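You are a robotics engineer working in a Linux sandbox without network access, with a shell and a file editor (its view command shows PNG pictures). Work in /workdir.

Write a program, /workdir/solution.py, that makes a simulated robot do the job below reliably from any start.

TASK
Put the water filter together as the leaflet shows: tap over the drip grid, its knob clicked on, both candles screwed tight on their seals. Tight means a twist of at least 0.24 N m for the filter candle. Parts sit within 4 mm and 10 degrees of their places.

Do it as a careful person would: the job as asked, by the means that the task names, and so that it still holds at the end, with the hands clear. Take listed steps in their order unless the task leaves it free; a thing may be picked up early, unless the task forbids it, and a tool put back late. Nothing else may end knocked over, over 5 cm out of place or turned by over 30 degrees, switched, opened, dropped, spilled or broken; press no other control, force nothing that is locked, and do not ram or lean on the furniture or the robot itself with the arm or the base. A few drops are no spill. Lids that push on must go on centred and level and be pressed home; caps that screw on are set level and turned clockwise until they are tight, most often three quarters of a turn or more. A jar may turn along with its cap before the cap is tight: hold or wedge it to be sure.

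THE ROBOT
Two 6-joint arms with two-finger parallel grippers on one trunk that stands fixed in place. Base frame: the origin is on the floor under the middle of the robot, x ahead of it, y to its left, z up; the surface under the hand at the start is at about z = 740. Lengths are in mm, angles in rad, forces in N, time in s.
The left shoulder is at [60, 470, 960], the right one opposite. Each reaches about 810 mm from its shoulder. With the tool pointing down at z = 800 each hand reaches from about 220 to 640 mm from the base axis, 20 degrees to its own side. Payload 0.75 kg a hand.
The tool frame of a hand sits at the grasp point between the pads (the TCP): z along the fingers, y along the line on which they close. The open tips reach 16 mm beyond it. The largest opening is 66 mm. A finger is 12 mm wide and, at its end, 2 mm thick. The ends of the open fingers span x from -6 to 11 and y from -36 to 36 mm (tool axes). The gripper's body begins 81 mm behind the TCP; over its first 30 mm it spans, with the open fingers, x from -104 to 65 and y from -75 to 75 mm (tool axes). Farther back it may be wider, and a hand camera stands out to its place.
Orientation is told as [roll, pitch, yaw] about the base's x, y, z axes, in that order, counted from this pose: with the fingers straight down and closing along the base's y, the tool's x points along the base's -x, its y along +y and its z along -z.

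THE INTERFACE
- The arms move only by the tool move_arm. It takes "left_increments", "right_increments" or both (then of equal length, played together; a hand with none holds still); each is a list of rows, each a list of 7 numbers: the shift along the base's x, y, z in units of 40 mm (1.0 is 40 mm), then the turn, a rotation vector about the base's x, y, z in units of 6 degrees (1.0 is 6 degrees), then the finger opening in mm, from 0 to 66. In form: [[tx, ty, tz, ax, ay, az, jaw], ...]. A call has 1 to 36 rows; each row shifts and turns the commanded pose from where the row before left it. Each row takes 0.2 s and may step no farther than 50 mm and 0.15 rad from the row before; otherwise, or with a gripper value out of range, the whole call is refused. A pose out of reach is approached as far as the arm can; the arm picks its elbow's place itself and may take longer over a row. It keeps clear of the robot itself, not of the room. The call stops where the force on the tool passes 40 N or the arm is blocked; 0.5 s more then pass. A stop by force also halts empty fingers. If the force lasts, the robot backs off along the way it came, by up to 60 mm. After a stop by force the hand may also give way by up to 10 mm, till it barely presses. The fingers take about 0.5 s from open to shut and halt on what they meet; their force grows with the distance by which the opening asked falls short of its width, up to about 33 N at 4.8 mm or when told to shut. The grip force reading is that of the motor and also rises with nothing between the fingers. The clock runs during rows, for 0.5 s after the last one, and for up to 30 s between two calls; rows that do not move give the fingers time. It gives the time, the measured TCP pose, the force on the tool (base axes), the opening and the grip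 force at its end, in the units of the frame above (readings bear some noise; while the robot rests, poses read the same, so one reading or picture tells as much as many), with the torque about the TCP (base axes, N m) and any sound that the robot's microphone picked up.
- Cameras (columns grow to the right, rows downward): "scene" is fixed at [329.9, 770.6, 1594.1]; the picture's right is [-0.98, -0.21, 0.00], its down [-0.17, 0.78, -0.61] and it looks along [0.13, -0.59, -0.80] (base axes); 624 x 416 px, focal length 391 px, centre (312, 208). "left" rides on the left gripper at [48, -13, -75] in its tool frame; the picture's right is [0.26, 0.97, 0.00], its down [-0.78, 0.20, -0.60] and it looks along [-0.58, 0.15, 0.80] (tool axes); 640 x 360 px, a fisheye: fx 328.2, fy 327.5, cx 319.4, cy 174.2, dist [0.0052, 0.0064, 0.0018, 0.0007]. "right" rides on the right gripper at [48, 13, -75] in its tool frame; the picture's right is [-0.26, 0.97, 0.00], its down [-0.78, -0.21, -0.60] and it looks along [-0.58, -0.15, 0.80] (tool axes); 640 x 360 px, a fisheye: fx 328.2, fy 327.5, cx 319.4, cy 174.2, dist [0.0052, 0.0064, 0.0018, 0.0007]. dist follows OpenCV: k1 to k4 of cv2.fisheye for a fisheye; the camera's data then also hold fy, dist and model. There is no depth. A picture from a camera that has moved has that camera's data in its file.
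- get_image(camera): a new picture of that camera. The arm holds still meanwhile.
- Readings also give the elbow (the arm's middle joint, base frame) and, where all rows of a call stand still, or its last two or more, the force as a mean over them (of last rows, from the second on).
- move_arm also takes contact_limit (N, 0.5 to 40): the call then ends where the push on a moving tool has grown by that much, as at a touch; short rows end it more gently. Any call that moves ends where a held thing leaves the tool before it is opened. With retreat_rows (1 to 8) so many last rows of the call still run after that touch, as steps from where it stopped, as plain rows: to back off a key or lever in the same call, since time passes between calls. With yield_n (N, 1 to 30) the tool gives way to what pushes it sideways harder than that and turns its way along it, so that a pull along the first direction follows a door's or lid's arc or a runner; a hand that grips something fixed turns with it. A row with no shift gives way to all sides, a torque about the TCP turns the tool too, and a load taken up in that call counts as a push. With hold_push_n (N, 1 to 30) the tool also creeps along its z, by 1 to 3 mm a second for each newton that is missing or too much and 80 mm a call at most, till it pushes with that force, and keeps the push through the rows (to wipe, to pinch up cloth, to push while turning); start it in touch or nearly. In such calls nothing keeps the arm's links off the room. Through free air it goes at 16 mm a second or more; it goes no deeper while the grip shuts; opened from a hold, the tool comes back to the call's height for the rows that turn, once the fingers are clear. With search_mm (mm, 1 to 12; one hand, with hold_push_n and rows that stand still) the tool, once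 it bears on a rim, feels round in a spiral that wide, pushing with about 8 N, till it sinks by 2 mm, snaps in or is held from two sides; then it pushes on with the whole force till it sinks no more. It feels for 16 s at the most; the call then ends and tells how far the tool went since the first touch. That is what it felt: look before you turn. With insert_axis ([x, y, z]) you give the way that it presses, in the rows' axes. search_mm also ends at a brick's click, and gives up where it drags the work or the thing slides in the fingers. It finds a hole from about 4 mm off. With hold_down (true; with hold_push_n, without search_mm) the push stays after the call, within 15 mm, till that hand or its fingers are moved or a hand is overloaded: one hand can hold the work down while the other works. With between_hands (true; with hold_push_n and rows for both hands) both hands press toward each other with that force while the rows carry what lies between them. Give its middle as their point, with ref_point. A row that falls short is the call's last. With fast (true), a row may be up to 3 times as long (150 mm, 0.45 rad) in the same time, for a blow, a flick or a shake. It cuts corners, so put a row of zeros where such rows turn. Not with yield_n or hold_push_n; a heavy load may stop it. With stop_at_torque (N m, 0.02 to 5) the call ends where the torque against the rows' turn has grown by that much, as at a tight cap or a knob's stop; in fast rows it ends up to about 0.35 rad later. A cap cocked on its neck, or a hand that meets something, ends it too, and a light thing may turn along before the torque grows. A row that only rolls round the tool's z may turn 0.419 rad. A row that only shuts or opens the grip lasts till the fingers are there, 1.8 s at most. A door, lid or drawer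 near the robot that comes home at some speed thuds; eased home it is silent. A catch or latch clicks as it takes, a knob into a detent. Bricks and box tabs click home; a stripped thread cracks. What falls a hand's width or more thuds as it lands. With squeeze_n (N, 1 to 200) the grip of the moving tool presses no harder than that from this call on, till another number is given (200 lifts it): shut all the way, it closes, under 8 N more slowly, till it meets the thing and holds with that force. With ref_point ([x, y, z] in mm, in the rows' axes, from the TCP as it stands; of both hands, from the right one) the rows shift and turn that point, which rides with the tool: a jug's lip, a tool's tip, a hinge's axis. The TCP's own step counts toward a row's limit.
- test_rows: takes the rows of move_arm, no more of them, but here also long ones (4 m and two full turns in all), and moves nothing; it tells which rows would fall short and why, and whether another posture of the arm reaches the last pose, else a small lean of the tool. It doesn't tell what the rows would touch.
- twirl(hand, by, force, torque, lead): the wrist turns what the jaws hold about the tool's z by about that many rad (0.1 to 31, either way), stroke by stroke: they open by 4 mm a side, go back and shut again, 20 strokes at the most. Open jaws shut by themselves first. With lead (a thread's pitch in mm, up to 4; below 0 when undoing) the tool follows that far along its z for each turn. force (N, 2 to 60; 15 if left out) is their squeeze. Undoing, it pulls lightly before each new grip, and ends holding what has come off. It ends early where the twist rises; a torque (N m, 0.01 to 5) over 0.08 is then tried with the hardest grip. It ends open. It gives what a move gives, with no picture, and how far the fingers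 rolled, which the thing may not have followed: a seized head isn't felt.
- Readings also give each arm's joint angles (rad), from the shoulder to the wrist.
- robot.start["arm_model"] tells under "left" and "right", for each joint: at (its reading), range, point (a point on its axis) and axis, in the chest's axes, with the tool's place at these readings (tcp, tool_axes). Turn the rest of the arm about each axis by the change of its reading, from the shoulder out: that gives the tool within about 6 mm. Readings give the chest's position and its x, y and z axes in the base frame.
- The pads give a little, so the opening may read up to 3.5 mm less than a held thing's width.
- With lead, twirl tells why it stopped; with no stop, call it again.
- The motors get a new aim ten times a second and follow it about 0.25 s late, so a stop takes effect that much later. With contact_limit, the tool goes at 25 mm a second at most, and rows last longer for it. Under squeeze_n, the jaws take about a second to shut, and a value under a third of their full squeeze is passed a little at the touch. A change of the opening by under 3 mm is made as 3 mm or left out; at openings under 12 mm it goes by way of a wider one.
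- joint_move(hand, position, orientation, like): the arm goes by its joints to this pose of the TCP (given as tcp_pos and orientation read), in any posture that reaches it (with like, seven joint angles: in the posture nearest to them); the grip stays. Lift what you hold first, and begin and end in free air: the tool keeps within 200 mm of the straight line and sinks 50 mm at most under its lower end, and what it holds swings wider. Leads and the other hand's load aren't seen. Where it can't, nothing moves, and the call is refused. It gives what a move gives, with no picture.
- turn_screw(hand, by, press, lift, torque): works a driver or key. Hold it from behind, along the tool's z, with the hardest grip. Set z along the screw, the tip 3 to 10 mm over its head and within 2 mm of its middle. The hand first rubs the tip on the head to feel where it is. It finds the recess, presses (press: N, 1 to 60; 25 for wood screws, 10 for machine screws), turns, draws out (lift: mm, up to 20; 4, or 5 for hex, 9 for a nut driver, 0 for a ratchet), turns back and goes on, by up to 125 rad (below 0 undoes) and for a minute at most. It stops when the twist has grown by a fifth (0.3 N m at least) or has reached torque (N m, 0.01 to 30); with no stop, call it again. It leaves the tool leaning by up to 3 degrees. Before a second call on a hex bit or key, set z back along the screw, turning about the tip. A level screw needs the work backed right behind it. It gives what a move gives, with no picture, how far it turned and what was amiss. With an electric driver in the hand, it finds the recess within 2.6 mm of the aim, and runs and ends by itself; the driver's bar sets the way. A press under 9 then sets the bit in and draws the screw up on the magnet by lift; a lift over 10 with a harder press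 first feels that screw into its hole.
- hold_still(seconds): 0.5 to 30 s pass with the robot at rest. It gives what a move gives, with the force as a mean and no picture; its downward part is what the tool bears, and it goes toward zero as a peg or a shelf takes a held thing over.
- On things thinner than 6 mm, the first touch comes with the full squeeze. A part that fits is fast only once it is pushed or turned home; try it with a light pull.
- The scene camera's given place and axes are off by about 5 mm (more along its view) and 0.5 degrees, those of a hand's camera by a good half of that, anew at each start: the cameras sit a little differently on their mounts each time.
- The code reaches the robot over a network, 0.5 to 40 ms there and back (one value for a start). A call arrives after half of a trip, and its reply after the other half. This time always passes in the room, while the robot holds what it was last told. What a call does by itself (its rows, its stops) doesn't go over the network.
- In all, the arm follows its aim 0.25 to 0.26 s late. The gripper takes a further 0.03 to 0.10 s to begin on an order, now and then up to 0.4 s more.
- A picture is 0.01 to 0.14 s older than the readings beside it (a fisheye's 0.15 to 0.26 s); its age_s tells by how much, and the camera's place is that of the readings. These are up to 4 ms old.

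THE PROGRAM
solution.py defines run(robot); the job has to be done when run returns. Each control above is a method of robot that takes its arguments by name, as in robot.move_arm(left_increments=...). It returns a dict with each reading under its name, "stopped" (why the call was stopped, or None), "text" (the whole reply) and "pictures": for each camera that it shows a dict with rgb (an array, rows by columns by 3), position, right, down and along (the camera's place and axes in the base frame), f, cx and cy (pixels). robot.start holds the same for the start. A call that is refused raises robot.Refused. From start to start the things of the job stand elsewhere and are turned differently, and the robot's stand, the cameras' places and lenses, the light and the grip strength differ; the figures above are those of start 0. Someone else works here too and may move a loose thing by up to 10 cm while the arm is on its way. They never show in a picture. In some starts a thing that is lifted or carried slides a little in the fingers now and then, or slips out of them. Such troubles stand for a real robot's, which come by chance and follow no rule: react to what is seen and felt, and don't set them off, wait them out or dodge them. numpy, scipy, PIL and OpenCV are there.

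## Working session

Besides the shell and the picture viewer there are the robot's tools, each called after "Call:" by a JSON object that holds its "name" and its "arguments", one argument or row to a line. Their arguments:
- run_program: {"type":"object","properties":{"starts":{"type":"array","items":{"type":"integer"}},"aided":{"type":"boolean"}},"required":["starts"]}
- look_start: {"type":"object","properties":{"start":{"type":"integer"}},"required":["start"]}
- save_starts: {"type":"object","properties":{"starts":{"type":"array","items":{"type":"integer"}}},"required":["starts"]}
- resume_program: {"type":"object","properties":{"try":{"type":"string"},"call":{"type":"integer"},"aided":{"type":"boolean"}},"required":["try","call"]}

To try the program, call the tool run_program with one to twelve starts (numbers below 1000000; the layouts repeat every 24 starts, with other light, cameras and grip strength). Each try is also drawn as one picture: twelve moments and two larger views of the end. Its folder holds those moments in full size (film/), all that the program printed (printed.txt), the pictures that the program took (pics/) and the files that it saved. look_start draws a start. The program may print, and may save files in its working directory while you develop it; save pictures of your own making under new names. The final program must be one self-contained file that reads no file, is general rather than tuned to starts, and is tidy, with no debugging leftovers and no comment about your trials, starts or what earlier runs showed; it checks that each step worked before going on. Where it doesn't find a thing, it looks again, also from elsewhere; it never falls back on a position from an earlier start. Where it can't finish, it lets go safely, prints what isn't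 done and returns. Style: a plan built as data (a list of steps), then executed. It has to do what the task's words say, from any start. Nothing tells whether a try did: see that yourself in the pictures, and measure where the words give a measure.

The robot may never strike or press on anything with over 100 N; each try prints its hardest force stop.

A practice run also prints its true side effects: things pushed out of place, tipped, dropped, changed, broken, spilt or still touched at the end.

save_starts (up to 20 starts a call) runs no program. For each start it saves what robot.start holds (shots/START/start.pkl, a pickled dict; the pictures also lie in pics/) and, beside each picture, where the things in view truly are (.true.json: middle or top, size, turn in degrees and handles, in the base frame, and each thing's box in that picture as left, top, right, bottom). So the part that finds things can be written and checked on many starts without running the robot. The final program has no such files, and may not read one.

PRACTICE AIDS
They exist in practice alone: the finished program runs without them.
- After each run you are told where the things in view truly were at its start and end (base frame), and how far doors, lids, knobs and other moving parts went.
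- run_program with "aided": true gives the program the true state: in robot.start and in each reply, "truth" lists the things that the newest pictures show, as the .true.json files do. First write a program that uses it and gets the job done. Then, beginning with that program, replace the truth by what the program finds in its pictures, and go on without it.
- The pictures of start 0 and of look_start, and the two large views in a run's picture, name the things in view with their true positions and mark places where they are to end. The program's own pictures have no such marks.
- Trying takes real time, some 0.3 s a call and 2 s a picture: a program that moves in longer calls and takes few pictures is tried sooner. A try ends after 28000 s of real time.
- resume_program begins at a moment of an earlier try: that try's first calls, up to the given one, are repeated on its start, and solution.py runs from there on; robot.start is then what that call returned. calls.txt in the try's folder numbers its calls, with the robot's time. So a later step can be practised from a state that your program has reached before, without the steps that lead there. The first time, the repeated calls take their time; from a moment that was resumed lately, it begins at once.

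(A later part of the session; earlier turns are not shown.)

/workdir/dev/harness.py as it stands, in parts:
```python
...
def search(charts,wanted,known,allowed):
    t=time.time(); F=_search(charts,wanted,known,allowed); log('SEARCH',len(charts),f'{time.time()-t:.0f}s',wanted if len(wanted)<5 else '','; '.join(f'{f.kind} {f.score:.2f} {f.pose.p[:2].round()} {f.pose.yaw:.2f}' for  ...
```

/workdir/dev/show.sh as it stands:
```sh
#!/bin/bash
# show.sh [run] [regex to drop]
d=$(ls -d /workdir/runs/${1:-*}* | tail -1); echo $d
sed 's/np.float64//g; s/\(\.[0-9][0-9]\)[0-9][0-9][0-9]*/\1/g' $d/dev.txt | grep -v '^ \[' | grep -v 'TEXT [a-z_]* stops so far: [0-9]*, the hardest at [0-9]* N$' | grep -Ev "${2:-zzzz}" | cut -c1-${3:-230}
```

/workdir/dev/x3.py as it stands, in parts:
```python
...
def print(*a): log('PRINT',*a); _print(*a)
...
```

```bash
cd /workdir && dev/show.sh 022_start8 zzz 330 | awk '$2>="#277" && $2<="#318" && length($2)==4' | head -80
```

```text
1217 #277   look74 s [-0.   0.  -0.1] [-0. -0.  0.] stand:27/0.67 m0.2 e-0.8,-4.2,0.3; dish:23/0.63 m0.0 e-1.2,-3.8,0.2; tap tank:14/0.42 m0.3 e-1.4,-3.6,0.3; cage:10/0.67 m0.2 e-0.9,-3.4,0.1
1217 #277 SEEK []
1217 #277 INSERT candle tank
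1225 #278   mv l 22 [ 335  471 1009] err [2.7 0.7 1.9] [-4 -3 -4  2 -9 -6] F [1 0 3] w 61.7  
1226 #279 PICK candle tank Grasp(hand='right', bearing=2.61, side=-1, lean=0.52)
1233 #280   mv r 18 [ 604 -109  869] err [-0.4  0.1  3.3] [ 1 -7  2 -2  2  0] F [-20 -11  -3] w 22.1  
1235 #281   look75 right [0.3 0.  1. ] [ 2. -3. -1.] candle tank:183/0.73 m1.6 e-1.2,-0.0,0.2
1238 #282   mv r 4 [ 602 -107  847] err [ 0.5 -0.3 -0.6] [-2  4 -5  2  3 -2] F [7 4 1] w 22.1  
1242 #283   mv r 5 [ 601 -107  820] err [-1.   0.2 -0.8] [ 3 -1  3 -6 -1  6] F [-17 -10  -2] w 22.1  
1248 #285   mv r 4 [ 601 -108  843] err [ 1.6 -0.2 -4.6] [ 0 11 -6 -5 -7  2] F [19 11 -5] w 3.3  
1250 #286   look76 right [ 0.  0. -0.] [-0. -0. -0.] candle tank*:114/0.48 m3.0 e-0.6,-0.3,0.1
1257 #287    TEXT move_arm stops so far: 1, the hardest at 40 N | stopped in row 12 (right hand): the force on the tool passed its limit at 40 N (the readings are from after the stop); the commanded pose is now the measured one
1257 #287   mv r 27 [ 303 -100 1044] err [291.  -20.8 -80.7] [ -421   914 -1210    54   392  -113] F [-11  -7  -3] w 3.3  stopped in row 12 (right hand): the force on the tool passed its limit at 40 N (the readings are from after the stop); the commanded pose is now the measured one
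1257 #287 PRINT Trouble in 'set the candle tank on the dish': the right hand was stopped (stopped in row 12 (right hand): the force on the tool passed its limit at 40 N (the readings are from after the stop); the commanded pose is now the measured one)
1257 #287 EMPTY_HANDS
1257 #287 SET_DOWN candle tank [ 688 -163  740]
1263 #288   mv r 9 [ 608 -113  836] err [4.1 2.  0.7] [  0   6  -8   0 -19  -8] F [-6 -3 -4] w 3.3  
1269 #289   mv r 5 [ 608 -112  818] err [0.9 0.9 1.5] [ -1  -4   7   8 -12 -11] F [-24 -14   2] w 3.0 push 
1276 #291   mv r 6 [ 610 -112  865] err [ 0.4 -0.6 -7.3] [-1 13 -3  0 -4 -4] F [ 4  2 -3] w 11.2  
1278 #292   look77 right [0.2 0.1 0.7] [ 1. -2. -0.] candle tank:190/0.70 m0.7 e-0.8,0.3,-0.0
1285 #293   mv r 26 [ 330 -473 1010] err [-1.7  1.4 -2. ] [ 7 -7 13 -2 -9  6] F [ 2 -1  2] w 11.2  
1289 #295   look78 s [-0.2  0.1 -0.1] [-0. -0.  0.] candle tank:80/0.66 m0.7 e-0.8,-0.5,-0.0; dish:67/0.54 m0.3 e-0.9,-3.9,0.1; stand:34/0.53 m0.4 e-0.6,-4.6,0.3; tap tank:26/0.46 m0.5 e-1.1,-4.0,0.3; knob:13/0.72 m2.7 e-2.2,-4.2,0.2; cartridge:12/0.52 m0.3 e-0.8,-3.8,0.1; cage:10/0.64 m0.4 e-0.5,-3.8,0.1; grid:5/0.68 m1.4 e0.6,
1289 #295 SEEK []
1289 #295 INSERT candle tank
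1289 #295 PICK candle tank Grasp(hand='right', bearing=2.61, side=-1, lean=0.52)
1295 #296   mv r 18 [ 612 -110  869] err [ 0.1 -0.2  3.4] [ 1 -2 -8 -5 10  1] F [-15  -8  -2] w 21.1  
1298 #297   look79 right [0.1 0.  0.4] [ 1. -1. -0.] candle tank:180/0.73 m0.7 e-0.7,0.2,-0.0
1301 #298   mv r 4 [ 611 -109  847] err [ 0.  -0.1 -1.4] [-1  2  2  2 -3 -2] F [13  7  1] w 21.1  
1304 #299   mv r 5 [ 610 -109  820] err [ 0.2 -0.5  0.1] [ 0  0 -1 -2  2  1] F [0 0 0] w 21.1  
1310 #301   mv r 4 [ 612 -110  844] err [ 0.6 -0.5 -5.3] [  0   7   4  -1 -11  -1] F [19 12 -4] w 2.6  
1313 #302   look80 right [0. 0. 0.] [-0.  0.  0.] candle tank*:115/0.49 m4.1 e-0.2,0.6,-0.7 t0.9/1
1320 #303    TEXT move_arm stops so far: 2, the hardest at 40 N | stopped in row 11 (right hand): the force on the tool passed its limit at 40 N (the readings are from after the stop); the commanded pose is now the measured one
1320 #303   mv r 27 [ 304  -98 1046] err [ 301.3  -21.3 -124.5] [ -432   980 -1196    65   327  -161] F [-14  -8  -5] w 2.6  stopped in row 11 (right hand): the force on the tool passed its limit at 40 N (the readings are from after the stop); the commanded pose is now the measured one
1320 #303 PRINT Trouble in 'set the candle tank on the dish': the right hand was stopped (stopped in row 11 (right hand): the force on the tool passed its limit at 40 N (the readings are from after the stop); the commanded pose is now the measured one)
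1320 #303 EMPTY_HANDS
1320 #303 SET_DOWN candle tank [ 688 -163  740]
1326 #304   mv r 8 [ 608 -112  838] err [ 6.7  3.5 20.1] [  0 -29   4   4 -29  -8] F [6 3 3] w 2.6  
1331 #305   mv r 9 [ 608 -112  819] err [2.8 1.4 1.2] [  0  -2   4   3 -21  -8] F [11  7  6] w 2.6 push 
1336 #307   mv r 7 [ 614 -111  867] err [  0.2  -0.6 -10.8] [  0  16   3  -4 -12  -3] F [17  9 -1] w 10.9  
1338 #308   look81 right [0.2 0.1 0.5] [ 1. -1. -0.] candle tank:188/0.70 m1.5 e-0.0,-0.1,-0.0
1347 #309   mv r 26 [ 330 -473 1010] err [ 0.4  1.5 -0.8] [ 7 -3  6 -3 -9  6] F [2 2 2] w 10.9  
1350 #311   look82 s [-0.   0.1  0. ] [-0.  0.  0.] candle tank:81/0.67 m0.8 e-0.1,-0.9,0.0; dish:67/0.54 m0.1 e-0.7,-3.8,0.0; stand:34/0.54 m0.2 e-0.4,-4.8,0.3; tap tank:26/0.46 m0.3 e-0.8,-4.2,0.3; knob:13/0.72 m0.5 e-1.8,-4.7,0.2; cartridge:12/0.56 m0.2 e-0.6,-3.8,-0.0; cage:10/0.66 m0.2 e-0.3,-3.8,0.0; grid:5/0.61 m0.2 e0.8,
1350 #311 SEEK []
1350 #311 INSERT candle tank
1351 #311 PICK candle tank Grasp(hand='right', bearing=2.61, side=-1, lean=0.52)
1356 #312   mv r 18 [ 614 -110  869] err [ 0.8 -0.1  4.3] [ 0 -3 -9 -5  8  3] F [12  6  2] w 20.8  
1359 #313   look83 right [-0.1 -0.  -0.2] [-0.  1. -0.] candle tank:184/0.71 m1.3 e0.6,0.2,0.0
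1361 #314   mv r 4 [ 614 -109  848] err [ 0.7 -0.9  1.9] [-1 -1 -4 -5  5  1] F [-6 -4  0] w 20.8  
1362 #315   mv r 5 [ 613 -109  821] err [-0.2 -0.3 -0.7] [ 0  1 -1 -1  2 -2] F [-1 -1  0] w 20.8  
1368 #317   mv r 4 [ 614 -109  844] err [ 0.1 -0.3 -7.4] [  0  10   4   1 -11  -4] F [28 16 -5] w 2.6  
1370 #318   look84 right [ 0.  0. -0.] [-0. -0.  0.] candle tank*:115/0.53 m2.5 e0.4,0.1,-1.0
```

```bash
cd /workdir && for s in 5 6 7 8 9; do dev/show.sh 022_start$s zzz 160 | grep -B5 -A1 "heard: snap" | grep -v look; echo; done; for s in 6 7 8; do echo == $s;  dev/show.sh 022_start$s zzz 160 | grep -E "roll|TIGHTEN" | awk '{ if ($3=="TIGHTEN") printf "\n"; else { gsub(/\[/," "); gsub(/\]/," "); printf "%s:%s ", $4, $12 } }'; echo; done
```

```text
 770 #177   mv r 2 [ 471 -124  941] err [-0.1  0.1 -0.4] [ 0  3 -5  0  4 -3] F [14 12  4] w 20.1  
 775 #178   mv r 5 [ 470 -125  913] err [0.1 0.2 3.6] [ 0 -8  3  0 -3 -1] F [3 2 1] w 20.1  
 778 #179   mv r 1 [ 470 -125  913] err [0.2 0.3 3.3] [ 0 -8  4  0 -4 -1] F [6 6 3] w 20.1  
 781 #180   mv r 1 [ 470 -125  913] err [-0.3  0.  -1.3] [ 0  5 -4  0  5 -1] F [3 3 2] w 20.1  
 788 #182   mv r 1 [ 470 -124  912] err [ 0.2 -0.  -0. ] [ 0 -1  2 -1 -3  0] F [13 11 18] w 2.4 push 
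 791 #183    TEXT move_arm heard: snap
 791 #183   mv l 1 [ 250 -144  870] err [ 1.   2.5 -2.3] [-2  2  0 -1 10 -2] F [-3 17 19] w 24.3 push 

 879 #207   mv r 15 [ 461 -136  963] err [ 1.2 -0.3  0.8] [-1  2 -6 -2  2  1] F [-2 -2 -3] w 20.5  
 887 #209   mv r 4 [ 460 -137  944] err [-0.  -0.2 -1.8] [-1  3  0  1  0 -2] F [8 7 2] w 20.5  
 894 #210   mv r 5 [ 461 -137  916] err [0.2 0.3 0.7] [ 0  2 -6  0  6 -4] F [-3 -4 -2] w 20.5  
 902 #212   mv r 1 [ 462 -137  917] err [ 0.2  0.2 -0.1] [ 0 -1  3 -1 -5 21] F [ 1  2 12] w 2.5 push 
 907 #213    TEXT move_arm heard: snap
 907 #213   mv l 1 [ 248 -142  874] err [ 0.1  1.  -1.7] [-1  5 -6  0 10 -2] F [  4 -13  25] w 24.6 push 

 758 #174   mv r 15 [ 467 -118  962] err [1.9 0.8 5.5] [ -1   2 -22   1  12  -3] F [-16 -13  -7] w 20.4  
 765 #176   mv r 4 [ 467 -118  941] err [ 0.2 -0.4 -2. ] [ 0  1  4 -2 -4 -3] F [ 1 -1 -1] w 20.4  
 769 #177   mv r 5 [ 468 -118  914] err [-0.1 -0.1  1.6] [ 1 -5  3 -2 -2  6] F [-4 -3  0] w 20.4  
 775 #179   mv r 1 [ 466 -117  916] err [ 0.3  0.  -0.4] [ 0  1  0 -1 -2 -2] F [ 2  2 14] w 3.2 push 
 780 #180    TEXT move_arm heard: snap
 780 #180   mv l 1 [ 249 -123  881] err [ 0.5  1.7 -2.1] [  0   8 -12  -8  21   6] F [-5 14 16] w 24.8 push 

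 886 #201   mv r 16 [ 473 -119  960] err [ 0.2 -0.5  3.3] [ 0 -5 -2 -2  3 -2] F [7 7 5] w 21.4  
 895 #203   mv r 4 [ 472 -118  939] err [-0.6  0.2 -0.2] [ 0  1 -1  3  2  2] F [-14 -13  -7] w 21.4  
 900 #204   mv r 5 [ 472 -118  912] err [ 0.4 -0.5  0.5] [ 0 -3  4 -3 -4  6] F [-2 -1 -2] w 21.4  
 908 #206   mv r 1 [ 472 -119  913] err [ 0.1  0.1 -0.1] [ 0  0  0  0 -1 -3] F [-10  -9   8] w 3.3 push 
 914 #207    TEXT move_arm heard: snap
 914 #207   mv l 1 [ 261 -148  871] err [-0.2  1.8 -2.2] [-1  1  3  2  6  0] F [  5 -14  24] w 24.8 push 

 832 #180   mv r 15 [ 465 -126  962] err [0.5 0.  3.5] [ 0 -4 -5 -3  3  1] F [10  8  5] w 20.3  
 840 #182   mv r 4 [ 466 -127  942] err [-0.2  0.1  0.7] [ 1  1 -5 -2  5 -2] F [-13 -11  -6] w 20.3  
 845 #183   mv r 5 [ 466 -127  915] err [ 0.1 -0.8 -0.7] [ 0  0  3 -3 -1 -1] F [6 6 2] w 20.3  
 856 #185   mv r 1 [ 465 -127  914] err [ 0.3  0.1 -0.4] [ 0  1  0 -1 -2 -7] F [ 7  6 16] w 2.5 push 
 861 #186    TEXT move_arm heard: snap
 861 #186   mv l 1 [ 253 -148  872] err [ 1.3  3.1 -1.8] [-3 -3  9 -2  5 -1] F [-1  6 19] w 24.3 push 

== 6
5.60:0.07 -5.60:0.06 5.60:0.03 -5.60:0.03 2.75:0.02 1.65:0.01 0.99:0. 0.22:0.1 -5.60:0. 0.50:0.07 0.30:0.09 0.18:0.09 0.11:0.09 0.08:0.13 0.08:0.13 0.08:0.12 0.08:0.1 0.08:0.07 0.08:0.05 0.08:0.05 0.08:0.07 0.08:0.07 0.08:0.09 0.08:0.1 0.08:0.07 0.08:0.16 0.08:0.36 0.08:0.76 5.60:0.05 -5.60:-0.03 5.60:0.04 -5.60:-0.04 2.75:0.08 1.65:-0.06 0.99:0.04 0.21:0.07 -5.60:0.04 0.51:0.09 0.30:0.09 0.18:0.11 0.11:0.08 0.08:0.11 0.08:0.09 0.08:0.11 0.08:0.1 0.08:0.11 0.08:0.05 0.08:0.1 0.08:0.06 0.08:0.08 0.08:0.08 0.08:0.11 0.08:0.06 0.08:0.12 0.08:0.16 0.08:0.39 
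== 7
5.60:0.07 -5.60:0. 5.60:0.06 -5.60:0.01 2.75:0.03 1.65:0.09 0.99:0.08 0.22:0.09 -5.60:0.01 0.51:0.09 0.30:0.08 0.18:0.07 0.11:0.09 0.08:0.12 0.08:0.11 0.08:0.08 0.08:0.09 0.08:0.07 0.08:0.08 0.08:0.07 0.08:0.11 0.08:0.09 0.08:0.1 0.08:0.04 0.08:0.07 0.08:0.1 0.08:0.02 0.08:0.06 0.08:0.08 0.08:0.21 0.08:0.49 5.60:0.07 -5.60:0. 5.60:0.04 -5.60:0.02 2.75:0.05 1.65:0.07 0.99:0.11 0.21:0.05 -5.60:0. 0.51:0.09 0.30:0.07 0.18:0.08 0.11:0.06 0.08:0.09 0.08:0.1 0.08:0.09 0.08:0.08 0.08:0.1 0.08:0.05 0.08:0.09 0.08:0.06 0.08:0.06 0.08:0.09 0.08:0.08 0.08:0.06 0.08:0.06 0.08:0.06 0.08:0.03 0.08:0.09 0.08:0.25 0.08:0.55 
== 8
5.60:0.04 -5.60:0.02 5.60:0.11 -5.60:-0.02 2.75:0.07 1.65:0.05 0.99:0.14 0.22:0.06 -5.60:-0.02 0.51:0.07 0.30:0.11 0.18:0.08 0.11:0.15 0.08:0.16 0.08:0.17 0.08:0.1 0.08:0.06 0.08:0.12 0.08:0.11 0.08:0.08 0.08:0.04 0.08:0.08 0.08:0.01 0.08:0.08 0.08:0.04 0.08:0.11 0.08:0.08 0.08:0.03 0.08:0.15 0.08:0.22 0.08:0.53 5.60:0.14 -5.60:0. 5.60:0.07 -5.60:0.06 2.75:0.06 1.65:0.06 0.99:0.07 0.21:0.11 -5.60:-0.03 0.51:0.04 0.30:0.02 0.18:0.02 0.11:0.01 0.08:0. 0.08:0.05 0.08:0. 0.08:0.03 0.08:0.07 0.08:0.05 0.08:0.02 0.08:0.02 0.08:0. 0.08:0.06 0.08:0.09 0.08:0.05 0.08:0.15 0.08:0.49 
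```

```bash
cd /workdir && ls runs/022_start8 && head -5 runs/022_start8/calls.txt | cut -c1-300 && cat dev/common.py dev/util.py dev/fake.py dev/t4.py dev/t3.py
```

```text
calls.txt
dev.txt
film
film.png
pics
printed.txt
snap
solution.py
state
1 2.0 s joint_move
2 3.7 s joint_move
3 3.8 s get_image
4 8.6 s move_arm
5 8.7 s get_image
import pickle,glob,sys,os,json,time
for f in sorted(glob.glob('/workdir/src/[a-z]_*.py')): exec(compile(open(f).read(),f,'exec'))
exec(open('/workdir/dev/util.py').read())
np.set_printoptions(suppress=True,linewidth=220,precision=2)
NAMES={'filter stand':'stand','drip grid':'grid','tap tank':'tap tank','stone cage':'cage','middle dish':'dish','carbon cartridge':'cartridge','candle tank':'candle tank','filter lid':'lid','rubber seal':'seal','tap knob':'knob','filter candle':'candle'}
def truth_things(tr):
    out=[]
    for t in tr:
        if t['name'] not in NAMES: continue
        k=NAMES[t['name']]; y=np.radians(t['yaw']); p=np.array(t['centre'],float); p[2]-=t['size'][2]/2
        if not t['tilt']: p[2]=t['foot_top_z'][0]
        if k in('stand','tap tank'):
            y-=np.pi/2; p-=level(y)*(34 if k=='stand' else 26)
        P=Pose(p,about_z(y)); P.true_tilt=t['tilt']; out.append((k,P))
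    return out
def shot_truth(s):
    tr={}
    for f in glob.glob(f'/workdir/shots/{s}/pics/*.true.json'):
        for t in json.load(open(f))['things']: tr[tuple(t['centre'])]=t
    return truth_things(tr.values())
def overlay(v,bodies,s=1.5,gain=1.2):
    im=np.clip(cv2.resize(v.rgb[:,:,::-1],None,fx=s,fy=s,interpolation=cv2.INTER_CUBIC)*gain,0,255).astype(np.uint8)
    for c in cv2.findContours(v.free.copy(),cv2.RETR_LIST,cv2.CHAIN_APPROX_NONE)[0]: cv2.polylines(im,[(c*s).astype(np.int32)],True,(255,0,255),1)
    for k in range(len(bodies)):
        e=edges_of(v,bodies,k)
        if not len(e.uv): continue
        r,w=likeliest(*peaks(v,e,3),0*e.uv[:,0],0.8)
        for (a,b),ww in zip(e.uv,w): cv2.circle(im,(int(round((a+.5)*s-.5)),int(round((b+.5)*s-.5))),1,(0,255,0) if ww>0.5 else (0,0,255),-1)
    return im
# kinematic stand-in for the robot: perfect tracking, no pictures
exec(open('/workdir/dev/common.py').read())
np.set_printoptions(suppress=True,linewidth=220,precision=2)
TABLES={14:Table(232,-398,900),18:Table(232,-515,790)}
class Fake:
    class Refused(Exception): pass
    def __init__(s,shot):
        s.start=pickle.load(open(f'/workdir/shots/{shot}/start.pkl','rb')); s.q={h:np.delete(s.start[h+'_joint angles'],2) for h in SIDES}
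        s.aim={h:chain(h,s.q[h]-sag(s.q[h])).tool for h in SIDES}; s.w={h:66. for h in SIDES}; s.n=0; s.job=None; s.short=0
    def reply(s):
        s.n+=1; o={'stopped':None,'text':''}
        for h in SIDES:
            T=chain(h,s.q[h]).tool
            o.update({h+'_width':s.w[h],h+'_wrist_force':[0,0,0],h+'_wrist_torque':[0,0,0],h+'_tcp_pos':T.p,h+'_orientation':Rotation.from_matrix(T.R@DOWN).as_euler('xyz'),h+'_joint angles':np.insert(s.q[h],2,0)})
        return o
    def joint_move(s,hand,position,orientation,like):
        s.aim[hand]=Pose(position,Rotation.from_euler('xyz',orientation).as_matrix()@DOWN); q=joints_for(hand,s.aim[hand]); s.q[hand]=q+sag(q); return s.reply()
    def move_arm(s,**k):
        for h in SIDES:
            for r in k.get(h+'_increments',[]):
                s.aim[h]=s.aim[h].moved(np.array(r[:3])*40,np.radians(np.array(r[3:6])*6)); s.w[h]=r[6]
                if np.linalg.norm(chain(h,joints_for(h,s.aim[h])).tool.p-s.aim[h].p)>1: s.short+=1
            if h+'_increments' in k:
                s.q[h]=s.job.arms[h].want.copy() if hasattr(s.job.arms[h],'want') else s.q[h]
                if s.w[h]==0:
                    W=s.job.world; t=W.pose(h).out([2.5,0,10])
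                    p=min(W.parts,key=lambda p:abs(np.hypot(*W.pose(p).into(t)[:2])-PINCHES[kind_of(p)].radius)+abs(W.pose(p).into(t)[2]-PINCHES[kind_of(p)].height)); s.w[h]=PINCHES[kind_of(p)].width
        return s.reply()
_f=Arm.follow
def follow(self,path,**k):
    self.want=path[-1]; return _f(self,path,**k)
Arm.follow=follow
_r=Arm.reset
def reset(self,q):
    _r(self,q); self.want=self.q
Arm.reset=reset
Scout.look=lambda s,camera,view=None:{p:Sighting(100,0.7) for p in s.world.parts}
def seed(W,shot):
    T={}
    for k,p in shot_truth(shot):
        n=k if k not in('seal','candle') else k+(' 2' if k+' 1' in T else ' 1'); T[n]=p; W.put_on_table(n,p.p[:2],p.yaw,1.0)
    return len(T)
World.take=lambda s,c:None
def _roll(self,angle):
    self.want=self.q+np.r_[0,0,0,0,0,angle]; _roll0(self,angle)
    J=self.robot.job; c=[p for p in J.room.fitted if kind_of(p)=='candle']
    if c and J.misfit(c[-1])[1]<0.05 and self.jaw==0: self.torque=np.array([0,0,0.5])
_roll0=Arm.roll; Arm.roll=_roll
_pd=Handler.push_down
def _push(self,hand,force):
    _pd(self,hand,force)
    if force>=17: self.arms[hand].heard='snap'
Handler.push_down=_push
exec(open('/workdir/dev/fake.py').read())
_route=Space.route
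def route(self,hand,goal):
    legs=_route(self,hand,goal); W=self.world; p=W.held_by(hand); A=W.arms[hand]
    qs=sum(legs,[])
    if qs:
        c=self.clearance(hand,[W.links(hand,q).tool for q in qs],max(A.width,A.jaw),p and (kind_of(p),W.value[p]))
        e=min(self.clearance(hand,[t],max(A.width,A.jaw),p and (kind_of(p),W.value[p])) for t in (W.pose(hand),goal))
        if c<min(e-2,10): print('  tight',hand,p,W.pose(hand).p.round(),goal.p.round(),round(c),round(e))
    return legs
Space.route=route
for shot in map(int,sys.argv[1:]):
    r=Fake(shot); s=Job(r); r.job=s; W=s.world; seed(W,shot); s.room.table=TABLES.get(shot%24,Table(285,-548,750)); t=time.time()
    for h in ('right','left'): s.arms[h].reset(joints_for(h,s.rest_pose(h)))
    out=[]
    for st in PLAN[1:]:
        e=s.carry_out(st); out.append(f'{r.n}'+(f'/{r.short}' if r.short else ''))
        if e: print('GIVE UP',st.text); break
    print('==',shot,' '.join(out),round(time.time()-t),flush=True)
exec(open('/workdir/dev/fake.py').read())
for shot in map(int,sys.argv[1:]):
    r=Fake(shot); s=Handler(r); r.job=s; W=s.world; n=seed(W,shot); room=s.room; room.table=TABLES.get(shot%24,Table(285,-548,750))
    if n<13: print(shot,'incomplete'); continue
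    t=time.time(); out=[]
    m=room.way_to_seat('grid',W.pose('grid')); room.fitted.append('grid'); W.put('grid',W.pose('stand')@Pose(SEATS['grid'].at),np.eye(6)*1e-6)
    for it in range(20):
        p,m=room.next_move(room.misplaced())
        if not p: break
        out.append(f'{p}>{m.target.p[0]:.0f},{m.target.p[1]:.0f}{m.grasp.hand[0]}{m.cost:.0f}'); W.put_on_table(p,m.target.p,m.target.yaw,1)
    print('==',shot,len(out),' '.join(out),'LEFT',room.misplaced())
    print('  '+'; '.join(f'{p} {m.cost:.1f}{m.grasp and m.grasp.hand[0]}{m.grasp and m.grasp.lean}' for p in room.loose() for m in [room.way_to_seat(p,W.pose(p))] if m.cost>2.8),round(time.time()-t),flush=True)
```

```bash
cd /workdir && cat > /tmp/fs.py <<'E'
import re,glob,numpy as np
rows=[]
for f in glob.glob('/workdir/runs/022_start*/dev.txt'):
    step=''
    for l in open(f):
        if ' STEP ' in l: step=l.split('STEP')[1][:30]
        m=re.search(r'mv (\w) (\d+) \[([^\]]*)\] err .* F \[([^\]]*)\]',l)
        if m and 'push' not in l:
            p=np.array(m[3].split(),float); F=np.array(m[4].split(),float)
            rows.append((np.linalg.norm(F),m[1],p,F,step.strip(),f[19:28]))
rows.sort(key=lambda r:-r[0])
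for r in rows[:40]: print(round(r[0]),*r[1:])
E
python3 /tmp/fs.py
```

```text
33 r [ 614. -109.  844.] [28. 16. -5.] 8 set the candle tank on the tart8/dev
32 l [ 300. -179.  826.] [-6. 31.  2.] 2 draw the stand within reach tart7/dev
30 l [ 292. -135.  934.] [ 12. -28.  -1.] 3 set the tap tank on the sta tart6/dev
29 r [ 591. -115.  862.] [26. 12. -6.] 8 set the candle tank on the tart6/dev
28 r [332. 130. 783.] [11. 25. -6.] 2 draw the stand within reach tart4/dev
27 l [ 373. -118. 1011.] [-12.  23.  -9.] 7 hang the cartridge in the d tart7/dev
26 l [ 294. -138.  931.] [  9. -24.  -1.] 3 set the tap tank on the sta tart5/dev
25 r [ 374.  -80. 1057.] [14. 19.  9.] 12 screw the first candle tig tart8/dev
25 r [ 591. -196. 1023.] [22. 10.  7.] 10 put a seal on the second s tart9/dev
25 l [ 261. -148.  885.] [  7. -24.   1.] 4 click the knob on the tap c tart8/dev
25 r [350.  31. 771.] [11. 22. -3.] 2 draw the stand within reach tart8/dev
25 l [ 308. -184.  866.] [  6. -24.   0.] 2 draw the stand within reach tart5/dev
25 l [ 379. -125. 1000.] [ 12. -21.   5.] 7 hang the cartridge in the d tart7/dev
25 l [ 248. -123.  928.] [  8. -23.   3.] 4 click the knob on the tap c tart7/dev
24 r [484. -70. 830.] [17. 17. -4.] 2 draw the stand within reach tart7/dev
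24 r [ 388. -118. 1074.] [15. 16.  9.] 15 put the lid on clock tart8/dev
23 l [436.   2. 844.] [ 15. -18.  -1.] 2 draw the stand within reach tart9/dev
23 r [ 384.  -81. 1031.] [13. 18.  7.] 12 screw the first candle tig tart7/dev
23 r [ 604. -109.  869.] [-20. -11.  -3.] 8 set the candle tank on the tart8/dev
23 r [ 238.   12. 1001.] [ 7. 21.  6.] 10 put a seal on the second s tart9/dev
23 l [ 253. -142.  899.] [-5. 22. -4.] 4 click the knob on the tap c tart4/dev
23 l [ 252. -140.  883.] [  6. -22.   1.] 4 click the knob on the tap c tart4/dev
23 r [ 612. -110.  844.] [19. 12. -4.] 8 set the candle tank on the tart8/dev
23 r [375.  55. 761.] [-14. -18.   1.] 2 draw the stand within reach tart7/dev
23 l [ 375. -123.  994.] [ 10. -20.   4.] 7 hang the cartridge in the d tart5/dev
23 l [506.  74. 799.] [-16.  16.  -1.] 1 lay the drip grid in the tr tart5/dev
23 r [ 601. -108.  843.] [19. 11. -5.] 8 set the candle tank on the tart8/dev
23 r [ 376.  -82. 1003.] [13. 17.  7.] 9 put a seal on the first stu tart8/dev
22 l [ 253. -142.  883.] [-7. 21. -4.] 4 click the knob on the tap c tart4/dev
22 r [ 375.  -86. 1065.] [13. 16.  9.] 12 screw the first candle tig tart5/dev
22 r [ 387. -119. 1077.] [14. 15.  9.] 15 put the lid on clock tart7/dev
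22 l [ 289. -134.  963.] [  9. -20.   4.] 3 set the tap tank on the sta tart6/dev
22 l [ 307. -186.  820.] [  9. -20.   4.] 2 draw the stand within reach tart9/dev
22 l [ 376. -123. 1007.] [-10.  18.  -8.] 7 hang the cartridge in the d tart5/dev
22 r [329. 117. 828.] [ -9. -20.  -2.] 5 set the stone cage in the t tart7/dev
22 l [ 291. -135.  931.] [  9. -20.   0.] 3 set the tap tank on the sta tart6/dev
22 r [ 467. -118.  962.] [-16. -13.  -7.] 4 click the knob on the tap c tart7/dev
21 l [ 292. -124.  940.] [ 10. -19.  -1.] 3 set the tap tank on the sta tart7/dev
21 r [375.  54. 760.] [13. 17.  1.] 2 draw the stand within reach tart7/dev
21 l [502. 113. 823.] [ 16. -14.  -2.] 1 lay the drip grid in the tr tart6/dev
```

```bash
cd /workdir && ls runs | tr '\n' ' '; grep -l "left the tool" runs/*/dev.txt; grep -h "left the tool" runs/*/dev.txt | grep TEXT | cut -c1-200; cat runs/022_start9/printed.txt | cut -c1-200; dev/show.sh 022_start9 zzz 400 | awk '$2>="#304" && $2<="#324" && length($2)==4'
```

```text
002_start1 004_start0 005_start0 006_start0 007_start0 007_start1 007_start2 008_start0 009_start0 010_start0 011_start0 012_start0 013_start0 014_start0 015_start0 016_start0 017_start0 018_start0 019_start0 020_start0 021_start2 021_start3 022_start4 022_start5 022_start6 022_start7 022_start8 022_start9 runs/017_start0/dev.txt
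runs/021_start2/dev.txt
runs/022_start9/dev.txt
  81 #497    TEXT move_arm stopped in row 3 (right hand): the held thing left the tool; the commanded pose is now the measured one
 509 #140    TEXT move_arm stopped in row 7 (left hand): the held thing left the tool; the commanded pose is now the measured one
1444 #316    TEXT move_arm stopped in row 36 (right hand): the held thing left the tool; the commanded pose is now the measured one
1445 #317    TEXT move_arm stopped in row 1 (right hand): the held thing left the tool; the commanded pose is now the measured one
Trouble in 'draw the stand within reach of both hands': the lid is not where it was
Trouble in 'put a seal on the second stud': the right hand was stopped (stopped in row 36 (right hand): the held thing left the tool; the commanded pose is now the measured one)
Trouble in 'put a seal on the second stud': the seal 2 cannot be found
Trouble in 'put a seal on the second stud': the seal 2 cannot be found
Trouble in 'put a seal on the second stud': the seal 2 cannot be found
Trouble in 'put a seal on the second stud': the seal 2 cannot be found
Not done from put a seal on the second stud
1384 #304   look80 right [-0.1 -0.3  0.6] [-0. -1. -0.] dish:150/0.36 m2.1 e-0.7,-1.9,0.2; candle tank:140/0.51 m3.1 e-0.2,-2.4,0.7; seal 1:83/0.68 m2.0 e-1.2,-3.6,0.4; cartridge:17/0.07 m2.1 e-1.2,-2.3,0.2
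1384 #304 FAULT seal 1 0.15 [0.7 0.1] tilt 0.011 yaw -114.3
1384 #304    TRUE candle tank [377.0, -126.0, 983.0] -77.0 0 [935.0, 1031.0]
1384 #304    TRUE rubber seal [336.0, 42.0, 744.0] 64.0 0 [740.0, 749.0]
1384 #304    TRUE rubber seal [368.0, -84.0, 951.0] 168.0 0 [947.0, 956.0]
1384 #304 === STATE 304 before step 10
1384 #304 STEP 10 put a seal on the second stud clock 
1387 #305   look81 s [0.2 0.  0.1] [-0.  0.  0.] candle tank:85/0.57 m0.7 e-0.9,-2.4,0.6; dish:53/0.40 m0.6 e-1.4,-1.9,0.2; seal 1:14/0.70 m0.7 e-2.0,-3.5,0.3; cartridge:11/0.11 m0.6 e-1.9,-2.4,0.2
1387 #305 SEEK []
1387 #305 INSERT seal 2
1388 #305 PICK seal 2 Grasp(hand='right', bearing=0.78, side=1, lean=-0.13)
1401 #306   mv r 31 [333  44 790] err [-1.5 -0.2 -3.6] [1 6 0 4 0 2] F [ 3  6 -2] w 51.7  
1403 #307   look82 right [-0.2 -0.4 -1.5] [-3.  1. -0.] seal 2:145/0.70 m0.8 e-2.1,-2.9,-0.2
1406 #308   mv r 3 [333  43 772] err [-0.6  0.7  2.3] [ 1 -7  6  1 -3 -2] F [-3 -5 -1] w 51.7  
1407 #309   mv r 3 [333  44 760] err [0.2 0.1 2.6] [  0 -10  11  -2  -6  -6] F [1 0 0] w 51.7  
1409 #310   mv r 1 [333  43 760] err [0.4 1.3 0.3] [ 1  2 -5 -1 -2 -1] F [ 8 15 -1] w 51.7  
1410 #311   mv r 1 [333  43 760] err [-0.5 -1.1 -0.7] [ 0 -1  4 -2  1 -1] F [ -8 -17  -1] w 51.7  
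1411 #312   mv r 1 [333  43 760] err [0.7 1.3 3. ] [  0   0 -11  -1   7  -1] F [ 6 11  1] w 51.7  
1419 #314   mv r 4 [333  45 789] err [ -1.9  -5.2 -12.5] [-1 15 13 -1 -2  1] F [ 3  7 -6] w 31.2  
1421 #315   look83 right [ 0. -0.  0.] [-0. -0. -0.] seal 2*:147/0.60 m1.2 e-2.4,-1.8,0.3 t1.1/1
1444 #316    TEXT move_arm stopped in row 36 (right hand): the held thing left the tool; the commanded pose is now the measured one
1444 #316   mv r 38 [ 385 -164 1024] err [-1.1 -0.7 17.9] [  0   5 -68   1  72  -6] F [3 4 4] w 18.4  stopped in row 36 (right hand): the held thing left the tool; the commanded pose is now the measured one
1444 #316 PRINT Trouble in 'put a seal on the second stud': the right hand was stopped (stopped in row 36 (right hand): the held thing left the tool; the commanded pose is now the measured one)
1444 #316 EMPTY_HANDS
1445 #317    TEXT move_arm stopped in row 1 (right hand): the held thing left the tool; the commanded pose is now the measured one
1447 #318   mv r 9 [ 384 -166 1112] err [ 0.5 -0.2 -6.4] [-1  8 10  1  0  3] F [6 5 2] w 28.9  
1454 #319   mv r 14 [ 334 -465 1011] err [ 0.6  0.2 -0.5] [-3  3 -1  4 -1 -2] F [ 7 -1  5] w 28.9  
1457 #321   look84 s [0.  0.  0.1] [0. 0. 0.] candle tank:107/0.54 m0.1 e-1.0,-2.3,0.6; dish:55/0.40 m0.1 e-1.5,-1.9,0.2; seal 1:14/0.80 m0.1 e-2.1,-3.4,0.3; cartridge:12/0.15 m0.1 e-2.0,-2.4,0.2
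1457 #321 SEEK ['seal 2']
1463 #322   mv r 12 [ 249 -217 1000] err [1.2 0.5 0.5] [-1  1 -3 -2 -1  2] F [ 0  0 -1] w 65.7  
1466 #323   look85 right [ 0.4  0.3 -0.3] [-0.  0. -1.] dish:366/0.50 m0.3 e-1.8,-1.9,0.2; stand:249/0.47 m0.6 e-3.1,-2.3,0.6; cartridge:71/0.11 m0.3 e-2.3,-2.4,0.2; seal 1:51/0.73 m0.4 e-2.3,-3.2,0.3; grid:52/0.74 m0.9 e-3.2,-2.5,0.4; candle tank:49/0.45 m0.3 e-1.2,-2.1,0.6; tap tank:52/0.28 m1.3 e-2.0,-2.3,0.4; knob:45/0.52 m2.6 e-1.7,-1.7,0.3; cage:14/0.38 m1.2 e-2.0,-2.6,0.2
1469 #324   look86 s [0. 0. 0.] [ 0.  0. -0.] candle tank:102/0.53 m0.1 e-1.3,-2.2,0.6; dish:55/0.39 m0.0 e-1.9,-2.0,0.2; seal 1:15/0.71 m0.0 e-2.4,-3.2,0.3; cartridge:12/0.18 m0.0 e-2.4,-2.4,0.2
1470 #324 SEARCH 2 1s ['seal'] 
```

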